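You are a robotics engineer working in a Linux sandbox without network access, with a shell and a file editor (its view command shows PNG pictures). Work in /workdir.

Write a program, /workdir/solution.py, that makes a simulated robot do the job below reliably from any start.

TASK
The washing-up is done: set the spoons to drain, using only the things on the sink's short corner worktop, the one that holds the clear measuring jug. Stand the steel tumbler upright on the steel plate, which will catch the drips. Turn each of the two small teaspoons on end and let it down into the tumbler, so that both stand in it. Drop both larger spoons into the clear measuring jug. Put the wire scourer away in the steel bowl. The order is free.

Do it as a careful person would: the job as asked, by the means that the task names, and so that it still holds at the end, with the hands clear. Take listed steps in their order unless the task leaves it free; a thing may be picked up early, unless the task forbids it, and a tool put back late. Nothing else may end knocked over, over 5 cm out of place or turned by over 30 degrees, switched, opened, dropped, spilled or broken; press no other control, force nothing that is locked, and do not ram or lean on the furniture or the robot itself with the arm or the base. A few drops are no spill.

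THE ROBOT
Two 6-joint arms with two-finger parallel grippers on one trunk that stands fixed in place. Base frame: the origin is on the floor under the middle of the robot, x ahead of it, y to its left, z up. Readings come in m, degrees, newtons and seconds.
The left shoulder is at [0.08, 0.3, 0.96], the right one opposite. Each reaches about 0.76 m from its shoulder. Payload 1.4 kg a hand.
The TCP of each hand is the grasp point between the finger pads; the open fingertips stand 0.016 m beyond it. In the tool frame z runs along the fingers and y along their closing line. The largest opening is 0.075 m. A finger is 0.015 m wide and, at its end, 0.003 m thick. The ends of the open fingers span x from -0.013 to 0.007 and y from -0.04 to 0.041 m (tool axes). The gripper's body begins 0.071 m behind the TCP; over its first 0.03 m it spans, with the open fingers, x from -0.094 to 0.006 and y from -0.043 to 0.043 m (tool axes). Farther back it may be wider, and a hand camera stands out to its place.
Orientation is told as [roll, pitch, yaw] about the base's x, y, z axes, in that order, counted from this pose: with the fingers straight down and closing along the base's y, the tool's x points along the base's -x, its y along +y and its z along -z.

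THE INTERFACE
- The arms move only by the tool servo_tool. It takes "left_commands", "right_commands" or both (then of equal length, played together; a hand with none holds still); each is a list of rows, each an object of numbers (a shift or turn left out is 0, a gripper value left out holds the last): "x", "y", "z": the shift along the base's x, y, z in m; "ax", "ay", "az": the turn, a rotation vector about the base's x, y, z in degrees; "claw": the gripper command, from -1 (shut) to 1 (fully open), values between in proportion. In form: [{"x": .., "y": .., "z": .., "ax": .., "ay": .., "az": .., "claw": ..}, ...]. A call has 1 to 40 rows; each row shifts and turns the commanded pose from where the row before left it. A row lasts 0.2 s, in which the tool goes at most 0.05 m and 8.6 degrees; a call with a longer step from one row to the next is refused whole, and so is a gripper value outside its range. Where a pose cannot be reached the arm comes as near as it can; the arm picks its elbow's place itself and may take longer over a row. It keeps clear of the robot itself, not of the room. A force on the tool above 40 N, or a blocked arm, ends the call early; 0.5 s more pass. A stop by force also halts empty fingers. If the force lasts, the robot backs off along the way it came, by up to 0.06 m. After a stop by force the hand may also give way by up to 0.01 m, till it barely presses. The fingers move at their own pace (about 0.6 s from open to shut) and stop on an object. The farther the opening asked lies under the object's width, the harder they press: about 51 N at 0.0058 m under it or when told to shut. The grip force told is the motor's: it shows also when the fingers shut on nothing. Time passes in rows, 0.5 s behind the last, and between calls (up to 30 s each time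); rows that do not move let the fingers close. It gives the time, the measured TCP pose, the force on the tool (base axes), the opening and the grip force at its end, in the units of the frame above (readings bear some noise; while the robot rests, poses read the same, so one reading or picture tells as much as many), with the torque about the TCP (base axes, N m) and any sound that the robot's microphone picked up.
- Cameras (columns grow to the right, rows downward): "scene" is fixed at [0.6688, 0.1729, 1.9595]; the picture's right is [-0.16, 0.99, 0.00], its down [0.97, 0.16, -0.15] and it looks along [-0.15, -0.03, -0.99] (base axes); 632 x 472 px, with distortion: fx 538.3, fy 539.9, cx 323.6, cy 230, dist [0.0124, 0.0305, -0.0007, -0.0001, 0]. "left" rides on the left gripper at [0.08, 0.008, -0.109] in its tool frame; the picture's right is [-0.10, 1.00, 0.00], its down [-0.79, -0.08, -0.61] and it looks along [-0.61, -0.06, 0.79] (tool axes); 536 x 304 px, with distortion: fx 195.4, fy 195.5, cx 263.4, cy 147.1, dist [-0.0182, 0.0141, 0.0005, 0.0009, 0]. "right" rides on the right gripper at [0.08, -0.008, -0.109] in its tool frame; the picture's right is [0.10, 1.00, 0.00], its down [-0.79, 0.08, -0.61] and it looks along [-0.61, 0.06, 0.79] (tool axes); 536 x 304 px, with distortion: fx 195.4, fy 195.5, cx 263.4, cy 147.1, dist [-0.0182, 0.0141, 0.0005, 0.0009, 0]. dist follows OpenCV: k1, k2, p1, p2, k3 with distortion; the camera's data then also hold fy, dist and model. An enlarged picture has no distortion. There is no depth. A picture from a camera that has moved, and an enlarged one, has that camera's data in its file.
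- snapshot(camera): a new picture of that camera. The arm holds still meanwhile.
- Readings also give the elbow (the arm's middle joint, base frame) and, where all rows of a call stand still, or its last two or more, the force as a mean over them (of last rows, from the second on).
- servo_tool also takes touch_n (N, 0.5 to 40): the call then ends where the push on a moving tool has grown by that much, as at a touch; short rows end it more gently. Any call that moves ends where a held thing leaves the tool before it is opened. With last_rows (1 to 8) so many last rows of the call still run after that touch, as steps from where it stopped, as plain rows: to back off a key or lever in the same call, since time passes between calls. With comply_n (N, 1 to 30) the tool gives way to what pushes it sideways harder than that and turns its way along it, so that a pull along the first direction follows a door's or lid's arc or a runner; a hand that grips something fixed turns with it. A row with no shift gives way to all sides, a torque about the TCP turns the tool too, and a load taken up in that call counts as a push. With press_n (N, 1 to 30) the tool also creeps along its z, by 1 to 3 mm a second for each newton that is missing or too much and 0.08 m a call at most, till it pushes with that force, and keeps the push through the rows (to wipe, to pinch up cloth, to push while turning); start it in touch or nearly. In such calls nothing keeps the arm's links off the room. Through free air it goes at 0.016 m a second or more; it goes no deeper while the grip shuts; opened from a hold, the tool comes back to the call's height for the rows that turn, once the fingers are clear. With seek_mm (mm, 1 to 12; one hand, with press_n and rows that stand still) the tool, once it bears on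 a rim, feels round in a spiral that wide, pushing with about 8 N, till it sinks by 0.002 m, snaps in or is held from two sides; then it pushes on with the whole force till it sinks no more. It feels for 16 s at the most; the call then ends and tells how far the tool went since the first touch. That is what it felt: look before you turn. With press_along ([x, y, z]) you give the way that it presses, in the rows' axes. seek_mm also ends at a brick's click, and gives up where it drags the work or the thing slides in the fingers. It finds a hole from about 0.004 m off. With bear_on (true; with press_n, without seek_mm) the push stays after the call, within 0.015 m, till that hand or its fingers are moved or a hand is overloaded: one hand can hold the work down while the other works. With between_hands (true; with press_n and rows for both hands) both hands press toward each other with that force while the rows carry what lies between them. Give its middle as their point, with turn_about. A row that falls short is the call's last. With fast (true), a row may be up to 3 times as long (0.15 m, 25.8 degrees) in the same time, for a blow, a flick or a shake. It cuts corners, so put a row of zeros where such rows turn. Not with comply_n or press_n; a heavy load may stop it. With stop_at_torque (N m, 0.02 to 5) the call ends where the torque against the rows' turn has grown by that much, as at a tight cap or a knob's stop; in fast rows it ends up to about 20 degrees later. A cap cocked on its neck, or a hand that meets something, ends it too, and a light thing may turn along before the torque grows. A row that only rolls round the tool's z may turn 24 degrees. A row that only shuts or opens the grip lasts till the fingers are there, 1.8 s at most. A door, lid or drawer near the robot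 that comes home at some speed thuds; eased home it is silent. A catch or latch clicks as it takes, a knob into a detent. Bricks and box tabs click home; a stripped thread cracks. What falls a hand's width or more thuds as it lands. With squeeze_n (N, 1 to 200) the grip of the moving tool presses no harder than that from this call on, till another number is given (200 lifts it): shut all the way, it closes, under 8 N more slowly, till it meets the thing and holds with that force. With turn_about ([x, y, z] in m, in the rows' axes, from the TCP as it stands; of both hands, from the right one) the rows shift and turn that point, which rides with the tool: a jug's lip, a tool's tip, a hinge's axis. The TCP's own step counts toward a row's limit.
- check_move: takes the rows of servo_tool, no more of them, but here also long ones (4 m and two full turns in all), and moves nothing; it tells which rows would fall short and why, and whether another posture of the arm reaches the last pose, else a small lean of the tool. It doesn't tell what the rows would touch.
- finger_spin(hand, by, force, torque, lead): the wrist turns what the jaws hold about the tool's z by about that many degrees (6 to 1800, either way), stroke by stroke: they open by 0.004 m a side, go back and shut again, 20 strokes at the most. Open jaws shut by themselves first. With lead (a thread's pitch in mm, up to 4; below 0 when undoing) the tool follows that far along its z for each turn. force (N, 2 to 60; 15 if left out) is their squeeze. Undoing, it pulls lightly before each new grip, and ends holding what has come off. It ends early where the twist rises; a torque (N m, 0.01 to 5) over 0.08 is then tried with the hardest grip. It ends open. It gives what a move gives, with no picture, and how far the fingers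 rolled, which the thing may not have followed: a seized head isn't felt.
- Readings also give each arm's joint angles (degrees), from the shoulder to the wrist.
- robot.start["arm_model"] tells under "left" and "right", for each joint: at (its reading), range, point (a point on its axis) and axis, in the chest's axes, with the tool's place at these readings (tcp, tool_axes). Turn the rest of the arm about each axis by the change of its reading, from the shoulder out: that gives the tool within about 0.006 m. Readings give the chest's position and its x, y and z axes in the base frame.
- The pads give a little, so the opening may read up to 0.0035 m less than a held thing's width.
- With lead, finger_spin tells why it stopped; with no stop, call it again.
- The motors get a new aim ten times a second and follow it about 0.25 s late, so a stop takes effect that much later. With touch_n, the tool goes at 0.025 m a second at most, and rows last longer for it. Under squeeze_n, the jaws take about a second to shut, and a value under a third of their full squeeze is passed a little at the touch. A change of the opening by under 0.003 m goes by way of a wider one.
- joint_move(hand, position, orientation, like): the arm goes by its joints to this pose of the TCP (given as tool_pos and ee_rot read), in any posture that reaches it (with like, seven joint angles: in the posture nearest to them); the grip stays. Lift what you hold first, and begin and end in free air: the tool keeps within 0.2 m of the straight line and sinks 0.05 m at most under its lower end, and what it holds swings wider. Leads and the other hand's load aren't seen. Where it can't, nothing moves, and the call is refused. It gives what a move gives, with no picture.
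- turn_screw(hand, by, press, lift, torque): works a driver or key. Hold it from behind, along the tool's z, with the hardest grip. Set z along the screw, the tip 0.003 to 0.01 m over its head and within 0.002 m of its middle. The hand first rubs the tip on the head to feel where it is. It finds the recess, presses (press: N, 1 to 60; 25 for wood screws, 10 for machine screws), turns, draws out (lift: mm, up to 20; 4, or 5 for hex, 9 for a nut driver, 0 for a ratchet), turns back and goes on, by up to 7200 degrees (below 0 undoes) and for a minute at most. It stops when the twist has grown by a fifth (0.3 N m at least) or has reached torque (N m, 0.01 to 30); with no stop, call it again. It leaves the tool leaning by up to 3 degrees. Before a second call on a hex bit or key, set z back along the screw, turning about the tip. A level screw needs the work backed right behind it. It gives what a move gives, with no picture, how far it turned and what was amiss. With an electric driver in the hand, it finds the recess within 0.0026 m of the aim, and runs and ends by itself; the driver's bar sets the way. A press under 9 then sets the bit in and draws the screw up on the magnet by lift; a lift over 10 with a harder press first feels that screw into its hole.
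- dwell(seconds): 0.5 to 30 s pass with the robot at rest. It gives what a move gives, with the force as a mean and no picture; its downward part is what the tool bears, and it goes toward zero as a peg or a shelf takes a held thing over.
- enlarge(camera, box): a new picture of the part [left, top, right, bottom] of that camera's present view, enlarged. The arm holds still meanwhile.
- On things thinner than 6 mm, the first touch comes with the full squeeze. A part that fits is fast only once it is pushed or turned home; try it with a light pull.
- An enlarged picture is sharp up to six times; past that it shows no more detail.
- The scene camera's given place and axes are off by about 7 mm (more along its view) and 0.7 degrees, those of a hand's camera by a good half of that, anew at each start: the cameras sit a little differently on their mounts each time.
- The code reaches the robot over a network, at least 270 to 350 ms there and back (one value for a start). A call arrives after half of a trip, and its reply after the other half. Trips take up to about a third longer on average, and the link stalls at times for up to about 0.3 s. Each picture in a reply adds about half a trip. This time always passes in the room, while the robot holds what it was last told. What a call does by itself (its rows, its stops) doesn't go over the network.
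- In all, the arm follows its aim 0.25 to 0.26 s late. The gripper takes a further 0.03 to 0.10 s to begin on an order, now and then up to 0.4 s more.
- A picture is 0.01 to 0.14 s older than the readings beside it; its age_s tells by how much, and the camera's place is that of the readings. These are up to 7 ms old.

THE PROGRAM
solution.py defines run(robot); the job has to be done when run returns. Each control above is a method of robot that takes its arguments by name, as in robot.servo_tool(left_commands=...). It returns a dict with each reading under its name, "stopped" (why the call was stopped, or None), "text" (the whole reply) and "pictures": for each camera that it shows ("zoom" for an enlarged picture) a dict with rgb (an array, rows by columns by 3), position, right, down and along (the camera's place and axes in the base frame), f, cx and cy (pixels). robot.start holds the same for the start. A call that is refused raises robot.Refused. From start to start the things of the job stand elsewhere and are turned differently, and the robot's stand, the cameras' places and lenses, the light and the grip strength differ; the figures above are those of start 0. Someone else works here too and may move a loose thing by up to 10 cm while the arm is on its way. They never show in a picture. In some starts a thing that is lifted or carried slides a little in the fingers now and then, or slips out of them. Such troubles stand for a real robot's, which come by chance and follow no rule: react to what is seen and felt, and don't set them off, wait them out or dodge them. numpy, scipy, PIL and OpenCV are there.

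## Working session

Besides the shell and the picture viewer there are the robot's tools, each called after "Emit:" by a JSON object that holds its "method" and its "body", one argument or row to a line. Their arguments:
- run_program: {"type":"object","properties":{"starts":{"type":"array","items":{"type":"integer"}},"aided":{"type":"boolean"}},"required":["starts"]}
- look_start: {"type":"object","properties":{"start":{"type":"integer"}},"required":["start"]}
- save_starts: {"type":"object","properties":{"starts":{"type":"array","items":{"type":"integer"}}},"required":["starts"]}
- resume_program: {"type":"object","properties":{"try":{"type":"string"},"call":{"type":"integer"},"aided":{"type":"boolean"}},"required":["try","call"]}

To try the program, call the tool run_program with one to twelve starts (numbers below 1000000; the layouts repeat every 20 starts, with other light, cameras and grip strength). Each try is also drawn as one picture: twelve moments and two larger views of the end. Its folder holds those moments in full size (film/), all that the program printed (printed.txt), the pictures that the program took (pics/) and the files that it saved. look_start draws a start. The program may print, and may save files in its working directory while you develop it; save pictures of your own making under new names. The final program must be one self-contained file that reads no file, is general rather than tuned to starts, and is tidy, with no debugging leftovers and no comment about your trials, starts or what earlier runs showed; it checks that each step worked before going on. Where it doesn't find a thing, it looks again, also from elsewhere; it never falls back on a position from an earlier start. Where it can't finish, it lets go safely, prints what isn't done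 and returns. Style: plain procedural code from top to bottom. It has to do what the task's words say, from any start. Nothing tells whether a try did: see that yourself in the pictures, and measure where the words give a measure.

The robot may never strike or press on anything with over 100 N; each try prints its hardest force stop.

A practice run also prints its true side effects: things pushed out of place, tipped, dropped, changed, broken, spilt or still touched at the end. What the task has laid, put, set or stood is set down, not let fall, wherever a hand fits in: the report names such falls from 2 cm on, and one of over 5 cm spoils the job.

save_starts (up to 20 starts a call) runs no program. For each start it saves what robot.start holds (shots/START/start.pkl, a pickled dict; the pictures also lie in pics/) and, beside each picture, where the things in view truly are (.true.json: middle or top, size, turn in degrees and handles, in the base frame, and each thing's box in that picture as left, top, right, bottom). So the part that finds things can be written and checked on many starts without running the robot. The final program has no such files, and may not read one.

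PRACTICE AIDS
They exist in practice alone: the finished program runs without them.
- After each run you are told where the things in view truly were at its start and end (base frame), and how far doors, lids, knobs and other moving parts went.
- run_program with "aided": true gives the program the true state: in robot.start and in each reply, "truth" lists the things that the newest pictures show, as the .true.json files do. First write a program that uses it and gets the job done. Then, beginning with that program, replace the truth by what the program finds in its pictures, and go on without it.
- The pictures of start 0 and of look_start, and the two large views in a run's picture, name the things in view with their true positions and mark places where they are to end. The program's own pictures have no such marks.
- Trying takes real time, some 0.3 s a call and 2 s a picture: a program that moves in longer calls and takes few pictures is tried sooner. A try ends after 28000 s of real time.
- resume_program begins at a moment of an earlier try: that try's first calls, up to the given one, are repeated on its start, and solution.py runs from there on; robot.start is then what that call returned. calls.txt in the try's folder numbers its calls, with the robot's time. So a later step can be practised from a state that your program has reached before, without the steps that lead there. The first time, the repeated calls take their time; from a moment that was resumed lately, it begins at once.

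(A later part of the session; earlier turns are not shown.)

```bash
cd /workdir && cat src/30_view.py src/40_sight.py
```

```text
# ---------------------------------------------------------------- top views

CELL = 0.001
CORNER = np.array([0.15, -0.25])
GRID = vector(CORNER[0] + CELL * np.arange(860)[:, None], CORNER[1] + CELL * np.arange(980), TOP)


def blur(image, sigma):
    return cv2.GaussianBlur(image.astype(np.float32), (0, 0), sigma)


def blur_where(image, mask, sigma):
    return blur(image * mask, sigma) / (blur(mask, sigma) + 1e-4)


def shrink(mask, cells):
    return cv2.erode(mask.astype(np.uint8), np.ones((2 * cells + 1,) * 2, np.uint8)) > 0


def rectify(picture, usable=None):
    """The picture's log brightness on the worktop's plane, and where it has any."""
    light = np.log(picture["rgb"].mean(2, dtype=np.float32) + 10)
    inside = np.zeros(light.shape, np.uint8)
    inside[2:-2, 2:-2] = 1 if usable is None else usable[2:-2, 2:-2]
    where = project(picture, GRID).astype(np.float32)
    return cv2.remap(light, where, None, cv2.INTER_CUBIC), cv2.remap(inside, where, None, cv2.INTER_NEAREST) > 0


def make_view(eye, light, seen):
    """A top view: brightness, its edges and thin bright lines (both up to 1 in length), and where they are known.

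    An edge points up the slope. A line is given by its normal, with the angle doubled.
    """
    smooth = blur_where(light, seen, 0.9)
    slope = np.dstack(np.gradient(smooth))
    (xx, xy), (_, yy) = np.gradient(slope[..., 0]), np.gradient(slope[..., 1])
    seen, bend = shrink(seen, 2), np.dstack([yy - xx, -2 * xy])
    return {"eye": np.array(eye), "light": light, "seen": seen,
            "edges": slope / (norm(slope)[..., None] + 0.06) * seen[..., None],
            "lines": bend / (norm(bend)[..., None] + 0.008) * seen[..., None]}


def join_views(overview, tiles):
    """One top view from enlarged pictures, each brought to the overview's exposure."""
    base, seen = rectify(overview)
    light = base.copy()
    for tile in tiles:
        part, inside = rectify(tile)
        inside &= seen
        part += blur_where(base - blur(part, 1.0), shrink(inside, 3), 14)
        light[inside] = part[inside]
    return make_view(overview["position"], light, seen)


def flatten(view, points):
    """The cells of the view at which points above the worktop show."""
    eye = view["eye"]
    spread = (eye[2] - TOP) / np.maximum(eye[2] - points[..., 2:], 1e-3)
    return (eye[:2] + (points[..., :2] - eye[:2]) * spread - CORNER) / CELL


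def raise_to(view, cells, height):
    """The points at this height that show at these cells."""
    eye = view["eye"]
    xy = eye[:2] + (CORNER + cells * CELL - eye[:2]) * (eye[2] - height) / (eye[2] - TOP)
    return vector(xy[..., 0], xy[..., 1], height)


def look_up(image, cells):
    return map_coordinates(image, np.moveaxis(cells, -1, 0), output=np.float32, order=1)


# ---------------------------------------------------------------- finding things

LEAST_SCORES = {"plate": 0.5, "bowl": 0.5, "jug": 0.42, "scourer": 0.4, "tumbler": 0.48, "spoon": 0.38, "teaspoon": 0.38}
SPOON_BOWL = np.abs(np.arange(80) - 39.5) < 16  # the bowl's points in a spoon's outline
AROUND = level(np.linspace(0, 2 * np.pi, 96, endpoint=False))[:, :2]


def outward(loop):
    """Outward normals of an anticlockwise loop."""
    along = unit(np.roll(loop, -1, -2) - np.roll(loop, 1, -2))
    return vector(along[..., 1], -along[..., 0])


def doubled(v):
    """Directions with their angles doubled, so that opposite ones become equal."""
    return np.stack([v[..., 0] ** 2 - v[..., 1] ** 2, 2 * v[..., 0] * v[..., 1]], -1)


def agreement(field, loop, directions):
    return sum(look_up(field[..., k], loop) * directions[..., k] for k in (0, 1))


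def contrast(view, loop):
    """For each point of a loop of cells, how clearly the view gets darker outward (-1 to 1)."""
    return agreement(view["edges"], loop, -outward(loop))


def ring(centre, radius, count=72):
    return centre[..., None, :] + radius * level(np.linspace(0, 2 * np.pi, count, endpoint=False))


def spoon_points(kind, share, side=0.0, face_down=False):
    """Points of a spoon in its own frame: x from its middle toward the bowl, z above the worktop."""
    width, height = np.interp(share, *SPOON_WIDTH), np.interp(share, *SPOON_HEIGHT)
    if face_down:
        width, height = np.minimum(width, 0.88 * width + 0.004), 0.072 + 0.053 * share - height
    return LENGTHS[kind] * vector(share - 0.5, side * width, height)


def spoon_outline(spoon):
    """Points round a lying spoon, or round each of many."""
    share = np.r_[0, 0.012, np.linspace(0.03, 0.66, 22), np.linspace(0.69, 0.97, 14), 0.985, 1]
    loop = np.vstack([spoon_points(spoon["kind"], share[::-side], side, spoon["face_down"]) for side in (-1, 1)])
    return spoon["at"][..., None, :] + loop @ back(about(2, spoon["yaw"]))


def spoon_match(view, spoon):
    """How clearly each point of a spoon's outline shows, and whether it is in view.

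    Off the dark worktop a spoon may be darker than what is round it.
    """
    loop = flatten(view, spoon_outline(spoon))
    match = contrast(view, loop)
    if "light_ground" in view:
        match = np.where(look_up(view["light_ground"], loop) > 0.5, 0.8 * np.abs(match), match)
    return match, look_up(view["seen"], loop)


def spoon_score(view, spoon):
    """Both the bowl and the handle have to match."""
    match, seen = spoon_match(view, spoon)
    parts = [match[..., part].sum(-1) / np.maximum(seen[..., part].sum(-1), 16) for part in (SPOON_BOWL, ~SPOON_BOWL)]
    return (np.mean(parts, 0) + np.min(parts, 0)) / 2


def vessel_outline(view, kind, place, foot):
    """The cells round an upright vessel at (x, y, scale): its rim, and the jug's foot where that sticks out."""
    foot_radius, rim_radius, height, _ = SHAPES[kind]
    base, rim = (flatten(view, ring(vector(place[..., 0], place[..., 1], foot + z), radius * place[..., 2, None, None], 96))
                 for radius, z in ((foot_radius, 0), (rim_radius, height)))
    sticks_out = np.sum((base - rim) * AROUND, -1, keepdims=True) > 0
    return np.where(sticks_out & (kind == "jug"), base, rim)


def vessel_match(view, kind, outline):
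    """How clearly each point of a vessel's outline shows. The tumbler's rim is a thin bright line."""
    if kind == "tumbler":
        return agreement(view["lines"], outline, doubled(AROUND))
    match = agreement(view["edges"], outline, -AROUND)
    return np.maximum(match, -0.5 * match)


def vessel_score(view, kind, place, foot):
    outline = vessel_outline(view, kind, place, foot)
    return vessel_match(view, kind, outline).sum(-1) / np.maximum(look_up(view["seen"], outline).sum(-1), 50)


def climb(score, place, steps):
    """Searches round a place in finer and finer steps; gives the best place and its score."""
    offsets = combinations(*[np.arange(-2, 3)] * len(steps)).T * steps
    for scale in (1, 0.5, 0.25):
        trials = place + offsets * scale
        values = score(trials)
        place = trials[np.argmax(values)]
    return place, float(values.max())


def cell_points(view, height):
    """For each cell, the point at this height that shows there."""
    return raise_to(view, (GRID[..., :2] - CORNER) / CELL, height)


def sweep(field, loop, directions):
    """The mean agreement of a field with directions along a loop round (0, 0), for the loop shifted to each cell."""
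    cells = np.rint(loop).astype(int)
    reach = np.abs(cells).max()
    kernel = np.zeros((2 * reach + 1, 2 * reach + 1, 2), np.float32)
    np.add.at(kernel, tuple((cells + reach).T), directions / len(loop))
    return sum(cv2.filter2D(field[..., k], -1, kernel[..., k], borderType=cv2.BORDER_CONSTANT) for k in (0, 1))


def peaks(values, count, apart):
    """Indices of the highest values, each some cells from the others."""
    values, found = values.copy(), []
    for _ in range(count):
        i, j = np.unravel_index(np.argmax(values), values.shape)
        if values[i, j] <= 0:
            break
        found.append((i, j))
        values[max(i - apart, 0):i + apart + 1, max(j - apart, 0):j + apart + 1] = 0
    return found


def covered(view, points, cells=4):
    """The cells on and near the convex shape that the points span."""
    mask = np.zeros(GRID.shape[:2], np.uint8)
    hull = cv2.convexHull(np.clip(flatten(view, points.reshape(-1, 3)), -3000, 3000)[:, ::-1].astype(np.int32))
    cv2.fillConvexPoly(mask, hull, 1)
    cv2.polylines(mask, [hull], True, 1, 2 * cells + 1)
    return mask > 0


def without(view, mask):
    keep = ~mask[..., None]
    return dict(view, edges=view["edges"] * keep, lines=view["lines"] * keep, seen=view["seen"] & ~mask)


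def silhouette(view, thing):
    """The cells that a thing covers."""
    kind, at = thing["kind"], thing["at"]
    if kind in LENGTHS:
        return covered(view, spoon_outline(thing)[SPOON_BOWL], 3) | covered(view, spoon_outline(thing)[~SPOON_BOWL], 3)
    foot_radius, rim_radius, height, _ = SHAPES[kind]
    mask = covered(view, np.array([ring(at, foot_radius), ring(at + height * UP, rim_radius)]))
    if kind == "jug":
        for low, high in (((0.05, -0.014, 0.03), (0.103, 0.014, 0.135)), ((-0.073, -0.02, 0.12), (-0.04, 0.02, 0.145))):
            mask |= covered(view, at + combinations(*zip(low, high)).T @ about(2, thing["yaw"]).T)
    return mask


def find_bounds(view):
    """The wall on the left, the worktop's front edge and the sink's rim on the right, each as a line."""
    bounds = {}
    for name, axis, sign, places, span in (("wall", 1, 1, (0.4, 0.71), (0.35, 0.9)),
                                           ("front", 0, -1, (0.17, 0.45), (-0.1, 0.45)),
                                           ("sink", 1, -1, (-0.24, 0.1), (0.45, 0.85))):
        place, slope = combinations(np.arange(*places, CELL), np.arange(-0.03, 0.031, 0.005))
        along = np.arange(*span, 0.005)
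        across = place[:, None] + slope[:, None] * along
        cells = (vector(*((across, along) if axis == 0 else (along, across))) - CORNER) / CELL
        step = 6 * np.eye(2)[axis]
        rise = sign * (look_up(view["light"], cells + step) - look_up(view["light"], cells - step))
        values = (sign * look_up(view["edges"][..., axis], cells) * np.clip(rise, 0, 0.8)).mean(1)
        if name == "sink":
            values *= place > place[values > 0.6 * values.max()].max() - 0.015
        bounds[name] = (place[np.argmax(values)], slope[np.argmax(values)])
    return bounds


def inside_by(bounds, name, points):
    """How far points lie on the worktop's side of one of its bounds."""
    place, slope = bounds[name]
    x, y = points[..., 0], points[..., 1]
    return place + slope * x - y if name == "wall" else x - place - slope * y if name == "front" else y - place - slope * x


def on_worktop(bounds, points, margin):
    return np.all([inside_by(bounds, name, points) > margin for name in bounds], axis=0)


def find_vessel(view, bounds, kind, foot=TOP, near=None, radius=0.0):
    """The best match for an upright vessel, anywhere or near a point."""
    rim = vessel_outline(view, kind, np.r_[view["eye"][:2], 1], foot)
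    points = cell_points(view, foot + SHAPES[kind][2])
    allowed = on_worktop(bounds, points, SHAPES[kind][0] - 0.02)
    if near is not None:
        allowed &= norm(points[..., :2] - near[:2]) < radius
    values = sweep(view["lines"] if kind == "tumbler" else doubled(view["edges"]), rim - rim.mean(0), doubled(AROUND))
    best = {"kind": kind, "at": np.zeros(3), "yaw": 0.0, "score": 0.0}
    for index in peaks(values * allowed, 8, 3):
        place, score = climb(lambda p: vessel_score(view, kind, p, foot), np.r_[points[index][:2], 1], [0.0012, 0.0012, 0.012])
        if score > best["score"]:
            best.update(at=np.r_[place[:2], foot], scale=place[2], score=score)
    if kind == "jug":
        best["yaw"] = find_handle(view, best)
    return best


def find_handle(view, jug):
    """The direction of the jug's handle, by its two sides and the spout opposite."""
    yaw = np.arange(0, 360, 2) * DEG
    reach, side = np.linspace(0.064, 0.098, 12), np.linspace(0.032, -0.032, 24)
    handle = np.vstack([vector(reach, -0.012, 0.125), vector(reach[::-1], 0.012, 0.125)])
    spout = vector(-0.072 + 0.68 * np.abs(side), side, SHAPES["jug"][2])
    values = 0
    for part in (handle, spout):
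        match = contrast(view, flatten(view, jug["at"] + part @ back(about(2, yaw))))
        values = values + np.abs(match[:, 1:11].mean(1)) + np.abs(match[:, 13:23].mean(1))
    return yaw[np.argmax(values)]


def find_bowl(view, bounds):
    """The rims of bowl and jug look equally wide from above, but the bowl's is sharper and its inside brighter."""
    def likeness(thing):
        inside = covered(view, ring(thing["at"] + SHAPES["bowl"][2] * UP, 0.9 * SHAPES["bowl"][1]), 0)
        return thing["score"] + 0.5 * view["light"][inside].mean() if thing["score"] > LEAST_SCORES["bowl"] else 0

    first = find_vessel(view, bounds, "bowl")
    return max(first, find_vessel(without(view, silhouette(view, first)), bounds, "bowl"), key=likeness)


def find_scourer(view, bounds):
    """The scourer is a round patch in which strong edges run in all directions."""
    ex, ey = view["edges"][..., 0], view["edges"][..., 1]
    xx, yy, xy = blur(ex * ex, 3), blur(ey * ey, 3), blur(ex * ey, 3)
    wires = np.clip(((xx + yy) / 2 - np.sqrt((xx - yy) ** 2 / 4 + xy ** 2) - 0.05) / 0.11, 0, 1)
    distance = norm(vector(np.arange(-46, 47)[:, None], np.arange(-46, 47))) * CELL
    body, around = (distance > 0.012) & (distance < 0.035), (distance > 0.038) & (distance < 0.046)
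    values = cv2.filter2D(wires, -1, (body / body.sum() - 0.7 * around / around.sum()).astype(np.float32))
    points = cell_points(view, TOP + 0.02)
    values *= on_worktop(bounds, points, -0.01)
    index = np.unravel_index(np.argmax(values), values.shape)
    return {"kind": "scourer", "at": np.r_[points[index][:2], TOP], "yaw": 0.0, "score": float(values[index])}


def fit_spoon(view, kind, oval, face_down):
    """The best match for a spoon whose bowl is near a point."""
    def spoon_at(place):
        middle = vector(place[..., 0], place[..., 1], TOP) - 0.34 * LENGTHS[kind] * level(place[..., 2])
        return {"kind": kind, "at": middle, "yaw": place[..., 2], "face_down": face_down}

    place = np.r_[oval[:2], 0]
    for shifts, turns in (([0], np.arange(0, 360, 2)), (np.arange(-0.004, 0.005, 0.002), np.arange(-8, 9))):
        places = place + combinations(shifts, shifts, turns * DEG).T
        place = places[np.argmax(spoon_score(view, spoon_at(places)))]
    place, score = climb(lambda p: spoon_score(view, spoon_at(p)), place, [0.001, 0.001, 0.5 * DEG])
    return dict(spoon_at(place), score=score)


def handle_runs_on(view, spoon):
    """Whether two straight edges go on past the end of the handle, as on a longer spoon."""
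    sides, across, along = np.array([-1, 1])[:, None, None], np.arange(0.001, 0.011, CELL)[:, None], np.linspace(0.005, 0.03, 12)
    axes = about(2, spoon["yaw"])
    cells = flatten(view, spoon["at"] + vector(-LENGTHS[spoon["kind"]] / 2 - along, sides * across, 0.005) @ axes.T)
    return agreement(view["edges"], cells, -sides[..., None] * axes[:2, 1]).mean(-1).max(-1).min() > 0.4


def find_spoons(view, bounds, dropped):
    """The spoons that lie flat, best first: ovals are looked for, then a handle on each."""
    edges = cv2.resize(view["edges"], None, fx=0.5, fy=0.5, interpolation=cv2.INTER_AREA)
    points, found, spoons = cell_points(view, TOP + 0.01)[::2, ::2], [], []
    for kind, face_down in itertools.product(LENGTHS, {False, dropped}):
        half_axes = np.array([0.16, 0.103]) * LENGTHS[kind] * (0.93 if face_down else 1)
        ovals = [AROUND[::2] * half_axes / CELL / 2 @ about(2, yaw)[:2, :2].T for yaw in np.arange(0, 180, 20) * DEG]
        values = np.max([sweep(edges, oval, -outward(oval)) for oval in ovals], 0) * on_worktop(bounds, points, -0.04)
        found += [fit_spoon(view, kind, points[index], face_down) for index in peaks(values, 12, 5)]
    for spoon in sorted(found, key=lambda thing: -thing["score"]):
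        if (spoon_score(view, spoon) > LEAST_SCORES[spoon["kind"]] and on_worktop(bounds, spoon["at"], 0.014)
                and not (spoon["kind"] == "teaspoon" and handle_runs_on(view, spoon))):
            spoons.append(spoon)
            view = dict(view, edges=view["edges"] * ~silhouette(view, spoon)[..., None])
    return spoons


def things_of(scene, *kinds):
    return [thing for thing in scene["things"] if thing["kind"] in kinds]


def apart_from(scene, thing):
    return dict(scene, things=[other for other in scene["things"] if other is not thing])


def unexplained(view, scene, *spared):
    """The view with the known things blanked out, but for some kinds."""
    masks = [silhouette(view, thing) for thing in scene["things"] if thing["kind"] not in spared]
    return without(view, np.any(masks, 0)) if masks else view


def lacking(scene):
    """The kinds of which a thing is neither seen nor known to be put away."""
    return [kind for kind in LEAST_SCORES
            if len(things_of(scene, kind)) + scene["put away"].get(kind, 0) < (2 if kind in LENGTHS else 1)]


def find_things(view, scene):
    """Adds the things that a top view shows and the scene lacks."""
    bounds = scene["bounds"]
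    for kind in [kind for kind in SHAPES if kind in lacking(scene)]:
        rest = unexplained(view, scene, *{"scourer": ("plate", "bowl"), "tumbler": ("plate",)}.get(kind, ()))
        thing = (find_scourer(rest, bounds) if kind == "scourer" else find_bowl(rest, bounds) if kind == "bowl"
                 else find_vessel(rest, bounds, kind))
        if thing["score"] > LEAST_SCORES[kind]:
            scene["things"].append(thing)
    light_ground = [~on_worktop(bounds, GRID, 0.0)] + [silhouette(view, plate) for plate in things_of(scene, "plate")]
    rest = dict(unexplained(view, scene, "plate"), light_ground=np.any(light_ground, 0))
    for spoon in find_spoons(rest, bounds, scene["dropped"]):
        if len(things_of(scene, spoon["kind"])) < 2:
            scene["things"].append(spoon)
# ---------------------------------------------------------------- looking

def look_down(robot, points):
    """A sharp top view of the area round these points, from enlarged pictures of the scene camera."""
    overview = robot.snapshot(camera="scene")["pictures"]["scene"]
    size, box = np.array(overview["rgb"].shape[1::-1]), np.array([240, 180])
    where = np.clip(project(overview, points.reshape(-1, 3)), 0, size)
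    low, high = where.min(0), where.max(0)
    counts = np.maximum(np.ceil((high - low - 10) / (box - 10)), 1).astype(int)
    corners = [np.linspace(low[k], high[k] - box[k], counts[k]) if counts[k] > 1 else [(low[k] + high[k] - box[k]) / 2]
               for k in (0, 1)]
    tiles = []
    for corner in np.clip(combinations(*corners).T, 0, size - box).astype(int):
        if np.all((where >= corner) & (where <= corner + box), 1).mean() > 0.01:
            tiles.append(robot.enlarge(camera="scene", box=np.r_[corner, corner + box].tolist())["pictures"]["zoom"])
    return join_views(overview, tiles)


def speckle(light, seen):
    """The worktop's fine pattern at an even strength, and where it shows."""
    seen = shrink(seen & (np.abs(blur(light, 1.5) - blur(light, 5)) < 0.2) & (light < np.log(160)), 3)
    pattern = (blur(light, 1) - blur_where(light, seen, 4)) * seen
    return np.clip(pattern / np.sqrt(blur_where(pattern ** 2, seen, 8) + 1e-5), -2.5, 2.5), seen


def past_fingers(arm, picture):
    """The part of a hand camera's picture that the gripper does not hide."""
    usable = np.ones(picture["rgb"].shape[:2], np.uint8)
    camera = posed(picture, *arm["mount"])
    half = arm["opening"] / 2
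    parts = [combinations((-0.1, 0.012), (-0.06, 0.06), (-0.075, -0.06)).T]
    for side in (-1, 1):
        parts.append(np.array([[0.011, half - 0.003, 0.02], [0.011, half + 0.007, 0.02], [-0.06, half - 0.003, -0.015],
                               [0.011, half + 0.04, -0.055], [-0.1, half + 0.03, -0.05], [0.011, half - 0.003, -0.06],
                               [-0.1, half - 0.003, -0.04]]) * [1, side, 1])
    for part in parts:
        cv2.fillConvexPoly(usable, cv2.convexHull(project(camera, part).astype(np.int32)), 0)
    return usable


def match_patches(pattern, picture, usable, search, half):
    """Points where patches of the worktop seem to be in a picture, and where they are in the pattern."""
    patches, seen = speckle(*rectify(picture, usable))
    rays = GRID - picture["position"]
    sharp = norm(rays) ** 2 / -rays[..., 2] / picture["f"] < 0.0035
    cover = cv2.blur((seen & sharp & (pattern != 0)).astype(np.float32), (2 * half + 1,) * 2)
    wide, pairs = half + search, []
    for i, j in 12 * np.argwhere(cover[wide:-wide - 1:12, wide:-wide - 1:12] > 0.55) + wide:
        fit = cv2.matchTemplate(pattern[i - wide:i + wide + 1, j - wide:j + wide + 1],
                                patches[i - half:i + half + 1, j - half:j + half + 1], cv2.TM_CCORR) / (2 * half + 1) ** 2
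        _, best, _, (b, a) = cv2.minMaxLoc(fit)
        if best > 0.15 and 0 < min(a, b) and max(a, b) < 2 * search:
            before, after = np.array([fit[a - 1, b], fit[a, b - 1]]), np.array([fit[a + 1, b], fit[a, b + 1]])
            shift = np.array([a, b]) - search + 0.5 * (before - after) / (before + after - 2 * best - 1e-9)
            pairs.append([GRID[i, j], GRID[i, j] + np.r_[shift * CELL, 0]])
    return np.swapaxes(np.reshape(pairs, (-1, 2, 3)), 0, 1)


def locate_camera(pattern, picture, usable):
    """The picture with its camera's place corrected by the worktop's speckle, or None."""
    def shifted(x):
        return posed(picture, picture["position"] + x[:3], turn(x[3:]) @ camera_axes(picture))

    def misfit(x):
        return np.r_[(project(shifted(x), true[kept]) - pixels[kept]).ravel(), x * [5, 5, 5, 1.25, 1.25, 1.25]]

    change = np.zeros(6)
    for search, half in ((30, 18), (8, 16), (3, 14)):
        seeming, true = match_patches(pattern, shifted(change), usable, search, half)
        if len(true) < 20:
            return None
        kept, pixels = np.ones(len(true), bool), project(shifted(change), seeming)
        if search > 10:
            kept = cv2.estimateAffine2D(seeming[:, :2] / CELL, true[:, :2] / CELL, ransacReprojThreshold=3)[1].ravel() > 0
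        change = least_squares(misfit, change, loss="cauchy", x_scale=[0.01] * 3 + [0.05] * 3).x
        agreeing = np.sum(norm(project(shifted(change), true) - pixels) < 1.5)
        if agreeing < max(12, 0.3 * len(true)):
            return None
    return shifted(change) if agreeing >= 60 else None


def fit_errors(arm):
    """Fits the arm's errors to the poses in which its camera was located, most closely to the last one."""
    joints, positions, axes = (np.array(part) for part in zip(*arm["sightings"]))
    weights = np.r_[np.ones(len(joints) - 1), 4][:, None]

    def misfit(x):
        position, R = camera_at(dict(arm, errors=x * ERROR_SIZES), joints)
        return np.r_[(weights * np.c_[(position - positions) / 0.001, turn_of(R @ back(axes)) / 0.004]).ravel(), x]

    arm["errors"] = least_squares(misfit, arm["errors"] / ERROR_SIZES, loss="soft_l1", f_scale=3).x * ERROR_SIZES


def look_from_hand(arm, pattern):
    """A top view from the hand's camera, which also refines the arm's errors. None if it can't be located."""
    picture = arm["robot"].snapshot(camera=arm["side"])["pictures"][arm["side"]]
    usable = past_fingers(arm, picture)
    for sag in [0] if arm["sightings"] else [4, 7, 1, -2, 10]:
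        located = locate_camera(pattern, posed(picture, *camera_at(arm, arm["joints"] + sag * DEG * np.eye(6)[3])), usable)
        if located:
            arm["sightings"].append((arm["joints"], located["position"], camera_axes(located)))
            fit_errors(arm)
            return make_view(located["position"], *rectify(located, usable))
    return None


def measure_mount(arm):
    """Corrects the camera's place on the gripper by the open fingertips, seen against the light wall."""
    side, sides = arm["side"], np.array([-1, 1])
    tips = vector(0.006, sides * (arm["opening"] / 2 + 0.0015), 0.0155)
    middle = project(posed(arm["robot"].start["pictures"][side], *arm["mount"]), tips).mean(0)
    box = np.r_[middle - [88, 50], middle + [88, 50]].astype(int).tolist()
    picture = arm["robot"].enlarge(camera=side, box=box)["pictures"]["zoom"]
    light = blur(picture["rgb"].mean(2), 0.7)
    _, parts = cv2.connectedComponents((light < 0.55 * np.median(light)).astype(np.uint8))
    pixels = []
    for half in np.array_split(np.arange(light.shape[1]), 2):
        rows, columns = np.nonzero(parts == np.argmax(np.r_[0, np.bincount(parts[-1, half])[1:]]))
        pixels.append([columns[rows <= rows.min() + 2].mean(), rows.min()])
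    position, axes = arm["mount"]
    fit = least_squares(lambda x: (project(posed(picture, position + x, axes), tips) - pixels).ravel(), np.zeros(3))
    if norm(fit.x) > 0.02 or np.abs(fit.fun).max() > 3:
        return False
    arm["mount"] = (position + fit.x, axes)
    return True
```

```bash
cd /workdir && cat src/50_plan.py
```

```text
# ---------------------------------------------------------------- keeping clear

TRUNK = ((-0.2, -0.36, 0.0), (0.1, 0.36, 0.98))
NO_LOAD = np.zeros((0, 3))


def hand_shape(arm, opening, load=NO_LOAD):
    """Balls (x, y, z, radius) in the tool's frame for the gripper and its load; thin parts have no radius."""
    z = np.arange(0.016, -0.056, -0.005)
    edge = np.interp(z, [-0.05, -0.04, -0.02, 0.016], [-0.108, -0.09, -0.055, -0.013])
    outer = opening / 2 + np.interp(z, [-0.055, -0.005, 0.016], [0.033, 0.007, 0.003])
    finger = np.vstack([vector(x, y, z, 0) for x, y in ((0.007, opening / 2), (0.007, outer), (edge, opening / 2),
                                                        (edge / 2, outer))])
    body = combinations((-0.083, -0.06, -0.035, -0.01), (-0.028, 0, 0.028), (-0.082,), (0.02,)).T
    rest = [[-0.044, 0, -0.125, 0.04], [-0.044, 0, -0.166, 0.05], [0.02, 0, -0.118, 0.012], [0.05, 0, -0.118, 0.012],
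            np.r_[arm["mount"][0] + [0.006, 0, -0.009], 0.022]]
    return np.vstack([finger, finger * [1, -1, 1, 1], body, rest, np.c_[load, np.zeros(len(load))]])


def box_distance(points, low, high):
    return norm(np.maximum(np.maximum(low - points, points - high), 0))


def distance_from(thing, points, thin=False):
    """How far points are from a thing. Points marked as thin may be inside a vessel."""
    kind, local = thing["kind"], (points - thing["at"]) @ about(2, thing["yaw"])
    if kind in LENGTHS:
        local = local / LENGTHS[kind]
        return LENGTHS[kind] * np.minimum(box_distance(local, (-0.5, -0.034, 0), (0.2, 0.034, 0.1)),
                                          box_distance(local, (0.2, -0.103, 0), (0.5, 0.103, 0.1)))
    foot, rim, height, _ = SHAPES[kind]
    if thing.get("lying"):
        return box_distance(local, (-height / 2, -rim, 0), (height / 2, rim, 2 * rim))
    waist = 0.058 if kind == "bowl" else 0.6 * foot + 0.4 * rim
    beside = norm(local[..., :2]) - np.interp(local[..., 2], [0, 0.4 * height, height], [foot, waist, rim])
    above = np.maximum(local[..., 2] - height, 0)
    distance = np.hypot(np.where(thin, beside, np.maximum(beside, 0)), above)
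    if kind == "jug":
        distance = np.minimum(distance, box_distance(local, (0.056, -0.014, 0.03), (0.103, 0.014, 0.137)))
        distance = np.minimum(distance, box_distance(local, (-0.073, -0.015, 0.125), (-0.058, 0.015, 0.145)))
    if thing.get("spoons") and thin is False:
        distance = np.minimum(distance, np.hypot(np.maximum(beside - 0.02, 0), np.maximum(above - 0.035, 0)))
    return distance


def clearance(arm, scene, q, shape, target=None, landing=False):
    """The least gap between the arm and the room. When landing, the thin parts may reach the worktop."""
    position, R = pose_at(arm, q)
    parts, (read_position, _) = links(arm["side"], q + joint_errors(arm["errors"], q))
    points = position[..., None, :] + np.concatenate([shape[:, :3] @ back(R), parts - read_position[..., None, :]], -2)
    radii = np.r_[shape[:, 3], 0.06, 0.055, 0.042]
    (x, y, z), sensed = np.moveaxis(points, -1, 0), radii + (0.016 if landing else 0.04)
    gaps = np.where(landing & (radii == 0), 1.0, z - TOP)
    gaps = np.minimum(gaps, np.minimum(inside_by(scene["bounds"], "wall", points), box_distance(points, *TRUNK)))
    for thing in scene["things"]:
        reach, height = (0.11, 0.18) if thing["kind"] in ("jug", "tumbler") else (0.11, 0.05)
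        near = ((x - thing["at"][0]) ** 2 + (y - thing["at"][1]) ** 2 < (reach + sensed) ** 2) & (z < TOP + height + sensed)
        if near.any():
            thin = np.broadcast_to(radii == 0, near.shape)[near] if thing is target or thing["kind"] == "plate" else False
            gaps[near] = np.minimum(gaps[near], distance_from(thing, points[near], thin))
    return (gaps - radii).min(-1)


def crowding(room, least, ample):
    """A cost that is 0 with ample room, 1 with the least, and infinite with less."""
    return np.where(room < least, np.inf, np.clip((ample - room) / (ample - least), 0, 1) ** 2)


def choose(arm, scene, poses, costs, shape, target=None, least=np.inf):
    """Index and cost of the best of many short moves, given as poses by step and by move."""
    q = joints_for(arm, poses)
    costs = costs + 1.5 * crowding(spare_range(q).min(0), 0, 8 * DEG)
    order, best = np.argsort(costs)[:np.sum(costs < least)], None
    for first in range(0, len(order), 30):
        some = order[first:first + 30]
        if costs[some[0]] >= least:
            break
        gaps = clearance(arm, scene, q[:, some], shape, target, landing=True).min(0)
        totals = costs[some] + 5 * crowding(gaps, 0.003, 0.016)
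        if totals.min() < least:
            best, least = some[np.argmin(totals)], totals.min()
    return (0, np.inf) if best is None else (best, least)


def travel(arm, scene, goal, load=NO_LOAD, step=FAST):
    """Goes to joint angles through free air, rising on the way as far as needed. A load stays over the worktop."""
    shape, start = hand_shape(arm, arm["opening"], load), arm["joints"]
    best, least = None, np.inf
    for first, last in sorted(itertools.product((0, 5, 10, 18, 30), repeat=2), key=sum):
        cost = 0.01 * (first + last)
        if cost >= least:
            break
        raised = [np.clip(q + rise * DEG * np.array([0, -1, 0, 1, 0, 0]), *JOINT_RANGES)
                  for q, rise in ((start, first), (goal, last))]
        path = through(start, *raised, goal)
        gaps = clearance(arm, scene, path, shape)
        positions = pose_at(arm, path)[0]
        lengths = np.r_[0, norm(np.diff(positions, axis=0))]
        cost += 60 * np.sum(lengths * crowding(gaps, min(0.002, gaps[0] - 0.002), 0.04).clip(0, 1e6))
        if len(load):
            cost += 20 * np.sum(lengths * ~on_worktop(scene["bounds"], positions, 0.0))
        if cost < least:
            best, least = path, cost
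    if least > 100:
        raise RuntimeError("there is no free way")
    follow(arm, best, step)


# ---------------------------------------------------------------- choosing grasps and releases

# Where a spoon may be gripped, as a share of its length, and which end then goes down (1 for the bowl).
SPOON_GRIPS = [(0.22, 1), (0.28, 1), (0.35, 1), (0.42, 1), (0.5, 1), (0.58, 1), (0.42, -1), (0.5, -1), (0.84, -1)]


def reach_heading(arm, point):
    return bearing(point - SHOULDERS[arm["side"]])


def body_points(thing):
    """Points on a thing where it is. The first is the middle of its foot or the end of its handle."""
    kind = thing["kind"]
    if kind in LENGTHS:
        share = np.r_[0, np.linspace(0.03, 0.97, 22), 1]
        local = np.vstack([spoon_points(kind, share, -1), spoon_points(kind, share, 1)])
    else:
        foot, rim, height, _ = SHAPES[kind]
        rings = ((0, 0.015), (0.5, 0.026), (1, 0.015)) if kind == "scourer" else ((0, foot), (0.5, foot), (1, rim))
        local = np.vstack([np.zeros(3)] + [ring(share * height * UP, radius, 12) for share, radius in rings])
        if thing.get("lying"):
            local = (local - height / 2 * UP) @ about(1, np.pi / 2).T + (foot + rim) / 2 * UP
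    return thing["at"] + local @ about(2, thing["yaw"]).T


def make_hold(arm, scene, thing, poses, costs, opening, pitch, end=-1):
    """The best of some grasps that hold a thing in the same way, or None.

    The thing's lower end is toward the tool's x, and it stands upright when the tool has the given pitch.
    """
    above = (poses[0] - 0.07 * poses[1][..., 2], poses[1])
    index, cost = choose(arm, apart_from(scene, thing), straight(above, poses, 4), costs, hand_shape(arm, opening))
    if cost == np.inf:
        return None
    hold = {"arm": arm, "thing": thing, "cost": cost, "opening": opening, "pitch": pitch, "end": end,
            "above": (above[0][index], above[1][index]), "grasp": (poses[0][index], poses[1][index])}
    return dict(hold, load=load_in_hand(thing, hold["grasp"]))


def load_in_hand(thing, pose):
    """The thing's points in the tool's frame, once the fingers have centred it."""
    load = (body_points(thing) - pose[0]) @ pose[1]
    if thing["kind"] in LENGTHS:
        load[:, 1] -= np.tile(load[:, 1].reshape(2, -1).mean(0), 2)
    else:
        load[:, 1] -= load[1:, 1].mean()
    return load


def spoon_holds(arm, scene, spoon):
    """Pinches from above, with the fingers tilted along the spoon and, for more reach, across it."""
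    kind, holds = spoon["kind"], []
    across = np.array([0, 5, -5, 10, -10, 20, -20, 30, -30, 40, -40]) * DEG
    for (share, end), tilt in itertools.product(SPOON_GRIPS, np.arange(-40, 21, 10) * DEG):
        if share == 0.5 and end == -1 and tilt > 0:
            continue
        pinch = spoon["at"] + about(2, spoon["yaw"]) @ spoon_points(kind, share)
        opening = 2 * LENGTHS[kind] * np.interp(share, *SPOON_WIDTH) + 0.02
        R = turn(across[:, None] * level(spoon["yaw"])) @ attitude(spoon["yaw"] + (end > 0) * np.pi, np.pi / 2 + tilt)
        tip = np.array([-0.003 - 0.01 * np.clip(tilt / (20 * DEG), -1, 1), 0, 0.016])
        corners = combinations((-0.013, 0.007), (-opening / 2 - 0.003, opening / 2 + 0.003), (0.016,)).T - tip
        lowest = (corners @ back(R))[..., 2].min(-1)
        bite = np.minimum((pinch[2] - spoon["at"][2] - 0.0005 + lowest) / -R[:, 2, 2], 0.02 if scene["dropped"] else 0.009)
        positions = pinch + bite[:, None] * R[..., 2] - R @ tip
        costs = 2 * crowding(bite, 0.003, 0.008) + np.abs(across) / (12 * DEG) + (tilt / (30 * DEG)) ** 2 + (share > 0.7) * 0.5
        holds.append(make_hold(arm, scene, spoon, (positions, R), costs, opening, tilt, end))
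    return holds


def round_holds(arm, scene, thing):
    """Grasps across a round thing: the scourer from any side, the tumbler from the side or, lying, from above."""
    holds, swing = [], np.arange(-90, 91, 10) * DEG
    if thing.get("lying"):
        across = np.arange(-40, 41, 10) * DEG
        for tilt, along in itertools.product(np.arange(-40, 31, 10) * DEG, (0.01, 0.025)):
            R = turn(across[:, None] * level(thing["yaw"])) @ attitude(thing["yaw"], np.pi / 2 + tilt)
            positions = thing["at"] + along * level(thing["yaw"]) + 0.03 * UP + 0 * R[..., 2]
            holds.append(make_hold(arm, scene, thing, (positions, R), np.abs(across) / (30 * DEG), WIDEST, tilt))
        return holds
    if thing["kind"] == "tumbler":
        choices = itertools.product(np.arange(10, 46, 5) * DEG, (0.055, 0.065, 0.075))
    else:
        choices = itertools.product(np.arange(40, 91, 10) * DEG, (SHAPES["scourer"][2] / 2,))
    for pitch, height in choices:
        R = attitude(reach_heading(arm, thing["at"]) + swing, pitch)
        positions = thing["at"] + height * UP + R @ ([0, 0, 0.004] if thing["kind"] == "tumbler" else [-0.003, 0, -0.009])
        holds.append(make_hold(arm, scene, thing, (positions, R), (swing / (40 * DEG)) ** 2, WIDEST, pitch))
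    return holds


def lower_end(hold):
    return hold["load"][len(hold["load"]) // 2 - 1 if hold["end"] > 0 else 0] * [1, 0, 1]


def plan_release(hold, scene, target, least=np.inf):
    """Poses that lower the load into or onto its target, and their cost."""
    arm, kind = hold["arm"], hold["thing"]["kind"]
    _, _, height, floor = SHAPES[target["kind"]]
    swings = np.array([0, 15, -15, 35, -35]) * DEG
    if kind == "tumbler":
        swing, lean, upright, short, fall = combinations(swings, [0], [1], np.arange(0, 0.041, 0.01), [0])
        costs = (short / 0.035) ** 2 + crowding(0.8 + short - norm(target["at"] - SHOULDERS[arm["side"]]), -1, 0.1) * 100
    elif kind == "scourer":
        swing, lean, upright, short, fall = combinations(swings, np.arange(-40, 21, 4) * DEG, [1], np.arange(-0.016, 0.03, 0.008),
                                                         [0.002, 0.005, 0.008, 0.011, 0.015, 0.02, 0.028])
        costs = (lean / (30 * DEG)) ** 2 + (short / 0.02) ** 2 + (fall / 0.007) ** 2
    else:
        room = SHAPES[target["kind"]][0] - 0.012
        swing, lean, upright, short, fall = combinations(swings, np.arange(-12, 31, 6) * DEG, [1, 0.3],
                                                         room * np.array([0, 0.35, 0.7, 1]), [0.006, 0.013, 0.02, 0.03])
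        costs = (lean / (20 * DEG) - 0.6) ** 2 + (fall / (0.012 if kind == "teaspoon" else 0.02)) ** 2 + 0.2 * (1 - upright)
    heading = reach_heading(arm, target["at"]) + swing
    share = np.linspace(0, 1, 7)[:, None]
    R = attitude(heading, hold["pitch"] + lean * (upright + (1 - upright) * share))
    drift = short * (share + (1 - share) * (1 if kind == "tumbler" else 0.3))
    positions = target["at"] - drift[..., None] * level(heading)
    positions -= R @ (hold["load"][1:].mean(0) if kind == "scourer" else lower_end(hold))
    positions[..., 2] = (target["at"][2] + (1 - share) * (height + (0.055 if target.get("spoons") else 0.025)) + share * (floor + fall)
                         - (R[..., 2, :] @ hold["load"].T).min(-1))
    shape = hand_shape(arm, letting_go(hold), hold["load"])
    index, cost = choose(arm, scene, (positions, R), costs + (swing / (30 * DEG)) ** 2, shape, target, least)
    return (positions[:, index], R[:, index]), cost


def letting_go(hold):
    """The opening that frees the load."""
    return hold["opening"] + (0.012 if hold["thing"]["kind"] in LENGTHS and hold["end"] < 0 else 0)


def plan_laying(hold, scene):
    """Poses that lay the load down as it lay, on free worktop within easy reach, and their cost."""
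    arm, thing = hold["arm"], hold["thing"]
    heading, distance, yaw = combinations(np.arange(-60, 61, 8) * DEG, [0.3, 0.34, 0.38], np.arange(-150, 151, 30) * DEG)
    places = SHOULDERS[arm["side"]] + distance[:, None] * level(heading)
    places[:, 2] = TOP + 0.002
    R = about(2, yaw) @ hold["grasp"][1]
    positions = places + about(2, yaw) @ (hold["grasp"][0] - thing["at"])
    points = positions[:, None] + hold["load"] @ back(R)
    room = np.min([distance_from(other, points) for other in scene["things"]]
                  + [inside_by(scene["bounds"], name, points) for name in scene["bounds"]], (0, 2))
    costs = 3 * crowding(room, 0.01, 0.08) + 2 * norm(places - thing["at"]) + 0.1 * np.abs(yaw)
    if thing.get("lying"):
        costs += 3 - 3 * np.cos(thing["yaw"] + yaw - heading)
    poses = straight((positions + 0.04 * UP, R), (positions, R), 3)
    index, cost = choose(arm, scene, poses, costs, hand_shape(arm, hold["opening"], hold["load"]))
    return (poses[0][:, index], poses[1][:, index]), cost


def plan_step(arms, scene, thing, target):
    """The best hold for bringing a thing to its target, or else for laying it where it is easier to take."""
    holds = []
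    for arm in arms:
        found = (spoon_holds if thing["kind"] in LENGTHS else round_holds)(arm, scene, thing)
        holds += [dict(hold, cost=hold["cost"] + (arm["side"] == "right")) for hold in found if hold]
    scene, best, least = apart_from(scene, thing), None, np.inf
    lies = thing["kind"] in LENGTHS or thing.get("lying")
    for hold in sorted(holds, key=lambda hold: hold["cost"]):
        if hold["cost"] < least and not (thing["kind"] in LENGTHS and abs(sideways(hold)) > 0.2):
            cost = hold["cost"] + plan_release(hold, scene, target, min(least, 30) - hold["cost"])[1]
            if cost < least:
                best, least = dict(hold, target=target, total=cost), cost
        if lies and hold["cost"] + 9 < least and norm(thing["at"] - SHOULDERS[hold["arm"]["side"]]) > 0.45:
            cost = hold["cost"] + 9 + plan_laying(hold, scene)[1]
            if cost < least:
                best, least = dict(hold, target=None, total=cost), cost
    return best


def sideways(hold):
    """The slope of the line along which the fingers close."""
    return hold["grasp"][1][2, 1]
```

```bash
cd /workdir && cat src/60_job.py dev/e5.py dev/wrap.py dev/build.py
```

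```text
# ---------------------------------------------------------------- the steps

WORKTOP = vector(np.arange(0.22, 0.92, 0.02)[:, None], np.arange(-0.18, 0.66, 0.02), TOP)
# Poses as heading, distance from the shoulder, height, pitch and roll.
PARKING = {"left": (-68, 0.22, 1.03, 75), "right": (-30, 0.22, 1.03, 75)}
FACING_WALL = {"left": [(-10, 0.5, 1.14, 0), (0, 0.5, 1.16, -5)], "right": [(35, 0.5, 1.14, 0), (25, 0.5, 1.16, -5)]}
OVERLOOKS = {"left": [(-25, 0.6, 1.06, 45, 90), (-10, 0.63, 1.07, 30, -90), (-10, 0.45, 1.0, 60, -40),
                      (-30, 0.42, 0.99, 75, 90), (-20, 0.36, 0.98, 45, 0), (-5, 0.36, 0.99, 85, 0)],
             "right": [(25, 0.62, 1.07, 40, 90), (30, 0.55, 1.03, 55, 0), (35, 0.42, 0.99, 75, -60), (30, 0.45, 0.99, 70, 40)]}
TARGETS = {"scourer": "bowl", "tumbler": "plate", "spoon": "jug", "teaspoon": "tumbler"}
GRIPPED_WIDTHS = {"scourer": (0.03, 0.0742), "tumbler": (0.052, 0.072), "spoon": (0.001, 0.043), "teaspoon": (0.0006, 0.033)}


def parked(arm):
    return solve_joints(arm["side"], around_shoulder(arm, *PARKING[arm["side"]]))


def clear_the_view(arm):
    """Raises the hand from where it starts and draws it back from the worktop."""
    position, R = tool_pose(arm)
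    follow(arm, through(arm["aim"], joints_for(arm, (position + 0.08 * UP, R)), parked(arm)), FAST)


def calibrate(arm, scene):
    """Measures the camera's mount and then the arm's errors, from poses above the worktop."""
    for place in FACING_WALL[arm["side"]]:
        travel(arm, scene, joints_for(arm, around_shoulder(arm, *place)))
        if measure_mount(arm):
            break
    for place in OVERLOOKS[arm["side"]]:
        goal = joints_for(arm, around_shoulder(arm, *place))
        if clearance(arm, scene, goal, hand_shape(arm, WIDEST)) > 0.025:
            travel(arm, scene, goal)
            look_from_hand(arm, scene["pattern"])
    if len(arm["sightings"]) < 2:
        raise RuntimeError(f"the {arm['side']} hand's camera could not be located")


def survey(robot):
    view = look_down(robot, WORKTOP)
    bounds = find_bounds(view)
    things = [thing for thing in find_things(view, bounds) if thing["score"] > (0.45 if thing["kind"] in LENGTHS else 0.3)]
    return {"bounds": bounds, "things": things, "pattern": speckle(view["light"], view["seen"])[0], "view": view, "upset": False}


def take(hold, scene):
    """Grips the thing and lifts it."""
    arm, thing = hold["arm"], hold["thing"]
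    travel(arm, scene, joints_for(arm, hold["above"]))
    view = look_from_hand(arm, scene["pattern"])
    trace("above", hold, view)
    if hold["opening"] < WIDEST:
        set_opening(arm, hold["opening"])
    position, R = hold["grasp"]
    for short, step, tolerance in ((0.05, STEADY, 0.004), (0.035, SLOW, (0.004, 0.001, 0.01)), (0.012, SLOW, (0.004, 0.0015, 0.01)), (0, SLOW, (0.004, 0.003, 0.0012))):
        slide_to(arm, (position - short * R[:, 2], R), step)
        settle(arm, (position - short * R[:, 2], R), tolerance)
        trace("approach", hold, (position - short * R[:, 2], R))
    set_opening(arm, 0)
    trace("closed", hold, hold["grasp"])
    narrowest, widest = GRIPPED_WIDTHS[thing["kind"]]
    if not narrowest < arm["opening"] < widest:
        raise RuntimeError(f"the fingers did not close on the {thing['kind']}")
    hold["load"] = load_in_hand(thing, tool_pose(arm))
    position, R = tool_pose(arm)
    slide_to(arm, (position + 0.035 * UP - 0.012 * level(reach_heading(arm, position)), R), SLOW)
    trace("lifted", hold, None)


def withdraw(arm, scene):
    """Draws the open fingers back along themselves, and upward."""
    position, R = tool_pose(arm)
    behind, rise = combinations((0.06, 0.04, 0.02, 0), (0.01, 0.03, 0.06))
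    ends = position - behind[:, None] * R[:, 2] + rise[:, None] * UP
    costs = np.abs(behind - 0.06) * 50 + rise * 10 + np.where(spare_range(joints_for(arm, (ends, R[None]))) < -3 * DEG, 9, 0)
    slide_to(arm, (ends[np.argmin(costs)], R), 1.5 * SLOW)


def put(hold, scene):
    """Carries the load to its target, or to a free place, lowers it and lets go."""
    arm, target = hold["arm"], hold["target"]
    (positions, R), cost = plan_release(hold, scene, target) if target else plan_laying(hold, scene)
    if cost == np.inf:
        raise RuntimeError("the load can't be put down as it is held")
    travel(arm, scene, joints_for(arm, (positions[0], R[0])), hold["load"], STEADY)
    settle(arm, (positions[0], R[0]), 0.003)
    trace("entry", hold, (positions[0], R[0]))
    for pose in list(zip(positions, R))[2:-1:2] + [(positions[-1] + 0.012 * UP, R[-1]), (positions[-1], R[-1])]:
        slide_to(arm, pose, SLOW)
        trace("lower", hold, pose)
    settle(arm, (positions[-1], R[-1]), 0.002, 2)
    trace("down", hold, (positions[-1], R[-1]))
    hold["released"] = tool_pose(arm)
    set_opening(arm, letting_go(hold))
    trace("open", hold, None)
    withdraw(arm, scene)
    set_opening(arm, WIDEST)
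def tr(robot,kind):
    return [(mm(u['centre']),u['yaw'],u['tilt']) for u in robot.truth if 'centre' in u and u['name'].split()[-1]==kind]
def trace(tag,hold,x):
    arm=hold['arm'];robot=arm['robot'];p,R=tool_pose(arm);kind=hold['thing']['kind'];s=''
    robot.busy=kind
    if tag=='above':
        robot.snapshot(camera='scene')
        s=f"seen {x is not None} "
        if x is not None and kind in LENGTHS:
            t=hold['thing'];f=fit_spoon(x,kind,np.r_[t['at'][:2],t['yaw']]);s+=f"{f['score']:.2f} {mm(f['at']-t['at'])} {dg(f['yaw']-t['yaw'])}"
    elif x is not None: s=f"err {mm(p-x[0])} {dg(turn_of(R@x[1].T))}"
    if tag in('closed','lifted','entry','down','open'):
        if tag in ('entry','down'): robot.snapshot(camera=arm['side'])
        c=np.clip(project(robot.start['pictures']['scene'],p),[60,45],[572,427])
        if tag in('closed','entry'):
            robot.snapshot(camera='scene');LOG[-1]=(tag,)+LOG[-1][1:]
            if robot.truth:
                c=[u for u in robot.truth if 'centre' in u and u['name'].split()[-1]==kind]
                if c:
                    u=min(c,key=lambda u:norm(np.array(u['centre'])-p));s+=f" truth-in-hand {mm((np.array(u['centre'])-p)@R)} tilt {u['tilt']} yaw {u['yaw']} z {u['foot_top_z']}"
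    say(' ',tag,s,'w',round(arm['opening'],4),'F',robot.last[arm['side']+'_ft_force'],'n',robot.n,'t',robot.last['clock'])
def body(robot):
    arms=[make_arm(robot,'left'),make_arm(robot,'right')]
    for a in arms: clear_the_view(a)
    scene=survey(robot);say([(t['kind'],mm(t['at'][:2]),round(t['score'],2)) for t in scene['things']])
    calibrate(arms[0],scene);say('errors',len(arms[0]['sightings']),dg(arms[0]['errors'][:7]),mm(arms[0]['errors'][7:10]),mm(arms[0]['errors'][13:16]))
    get=lambda k:[t for t in scene['things'] if t['kind']==k]
    for kind,tk in TARGETS.items():
        for t in get(kind):
            tg=get(tk)[0];t0=_time.time();h=plan_step(arms if kind=='scourer' else arms[:1],scene,t,tg)
            if h is None: say(kind,'no plan');continue
            arm=h['arm']
            if not arm['sightings']:
                travel(arms[0],scene,parked(arms[0]));calibrate(arm,scene);h=plan_step([arm],scene,t,tg)
            say(kind,arm['side'],f"cost {h['cost']:.1f}/{h['total']:.1f} beta {h['pitch']/DEG:.0f} end {h['end']} lever {norm(lower_end(h)):.3f}",h['target'] is None,'%.1fs'%(_time.time()-t0))
            try:
                take(h,scene);put(h,apart_from(scene,t))
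                if kind=='tumbler':
                    p,R=h['released'];t['at']=p+R@lower_end(h)
                else: scene=apart_from(scene,t);tg['spoons']=kind in LENGTHS
            except RuntimeError as e:
                say('FAIL',e);set_opening(arm,h['opening']);withdraw(arm,scene);set_opening(arm,WIDEST)
            if arm is arms[1]: travel(arm,scene,parked(arm))
    travel(arms[0],scene,parked(arms[0]))
    look_down(robot,WORKTOP)
run=wrapped(body)
import pickle,traceback,time as _time
np.set_printoptions(precision=4,suppress=True,linewidth=170)
LOG=[]
OUT=[None]
def say(*a):
    print(*a,file=OUT[0],flush=True)
class Proxy:
    def __init__(s,robot):
        s.robot=robot;s.start=robot.start;s.Refused=robot.Refused;s.last=robot.start;s.n=0;s.known={};s.busy=None;s.truth=robot.start.get('truth')
    def __getattr__(s,name):
        def call(**kw):
            r=getattr(s.robot,name)(**kw);s.n+=1
            if 'clock' in r: s.last=r
            if r.get('truth'):
                s.truth=r['truth']
                for u in s.truth:
                    k=u['name'].split()[-1]
                    if 'centre' in u and (k in SHAPES or k in LENGTHS):
                        c=np.array(u['centre']);old=s.known.setdefault(k,[])
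                        hand=min(norm(np.array(s.last[a+'_tool_pos'])-c) for a in('left','right'))
                        if not any(norm(c-o)<0.012 for o in old):
                            if len(old)>=(2 if k in LENGTHS else 1) and (hand>0.1 or k!=s.busy): say('MOVED',k,mm(c),'tilt',u['tilt'],'from',mm(min(old,key=lambda o:norm(c-o))),'hand',round(hand,3),'n',s.n,'t',s.last['clock'])
                            old.append(c)
            if r.get('stopped'): say('STOP',s.n,r['stopped'],'|',r['text'][:300])
            elif name=='servo_tool' and (r.get('sound') or 'thud' in r['text']): say('TEXT',s.n,r.get('sound'),r['text'][-200:])
            LOG.append((name,kw,r))
            return r
        return call
def wrapped(body):
    def go(robot):
        OUT[0]=open('out.txt','w');P=Proxy(robot);LOG.append(('start',{},robot.start))
        try: body(P)
        except Exception: say(traceback.format_exc());print(traceback.format_exc()[-600:])
        pickle.dump(LOG,open('log.pkl','wb'))
    return go
def mm(v): return np.round(np.asarray(v)*1000,1)
def dg(v): return np.round(np.asarray(v)/DEG,2)
import sys,glob
parts=[open(f).read().strip('\n') for f in sorted(glob.glob('/workdir/src/*.py'))]
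for f in sys.argv[1:]: parts.append(open(f'/workdir/dev/{f}.py').read())
open('/workdir/solution.py','w').write('\n\n\n'.join(parts)+'\n')
```

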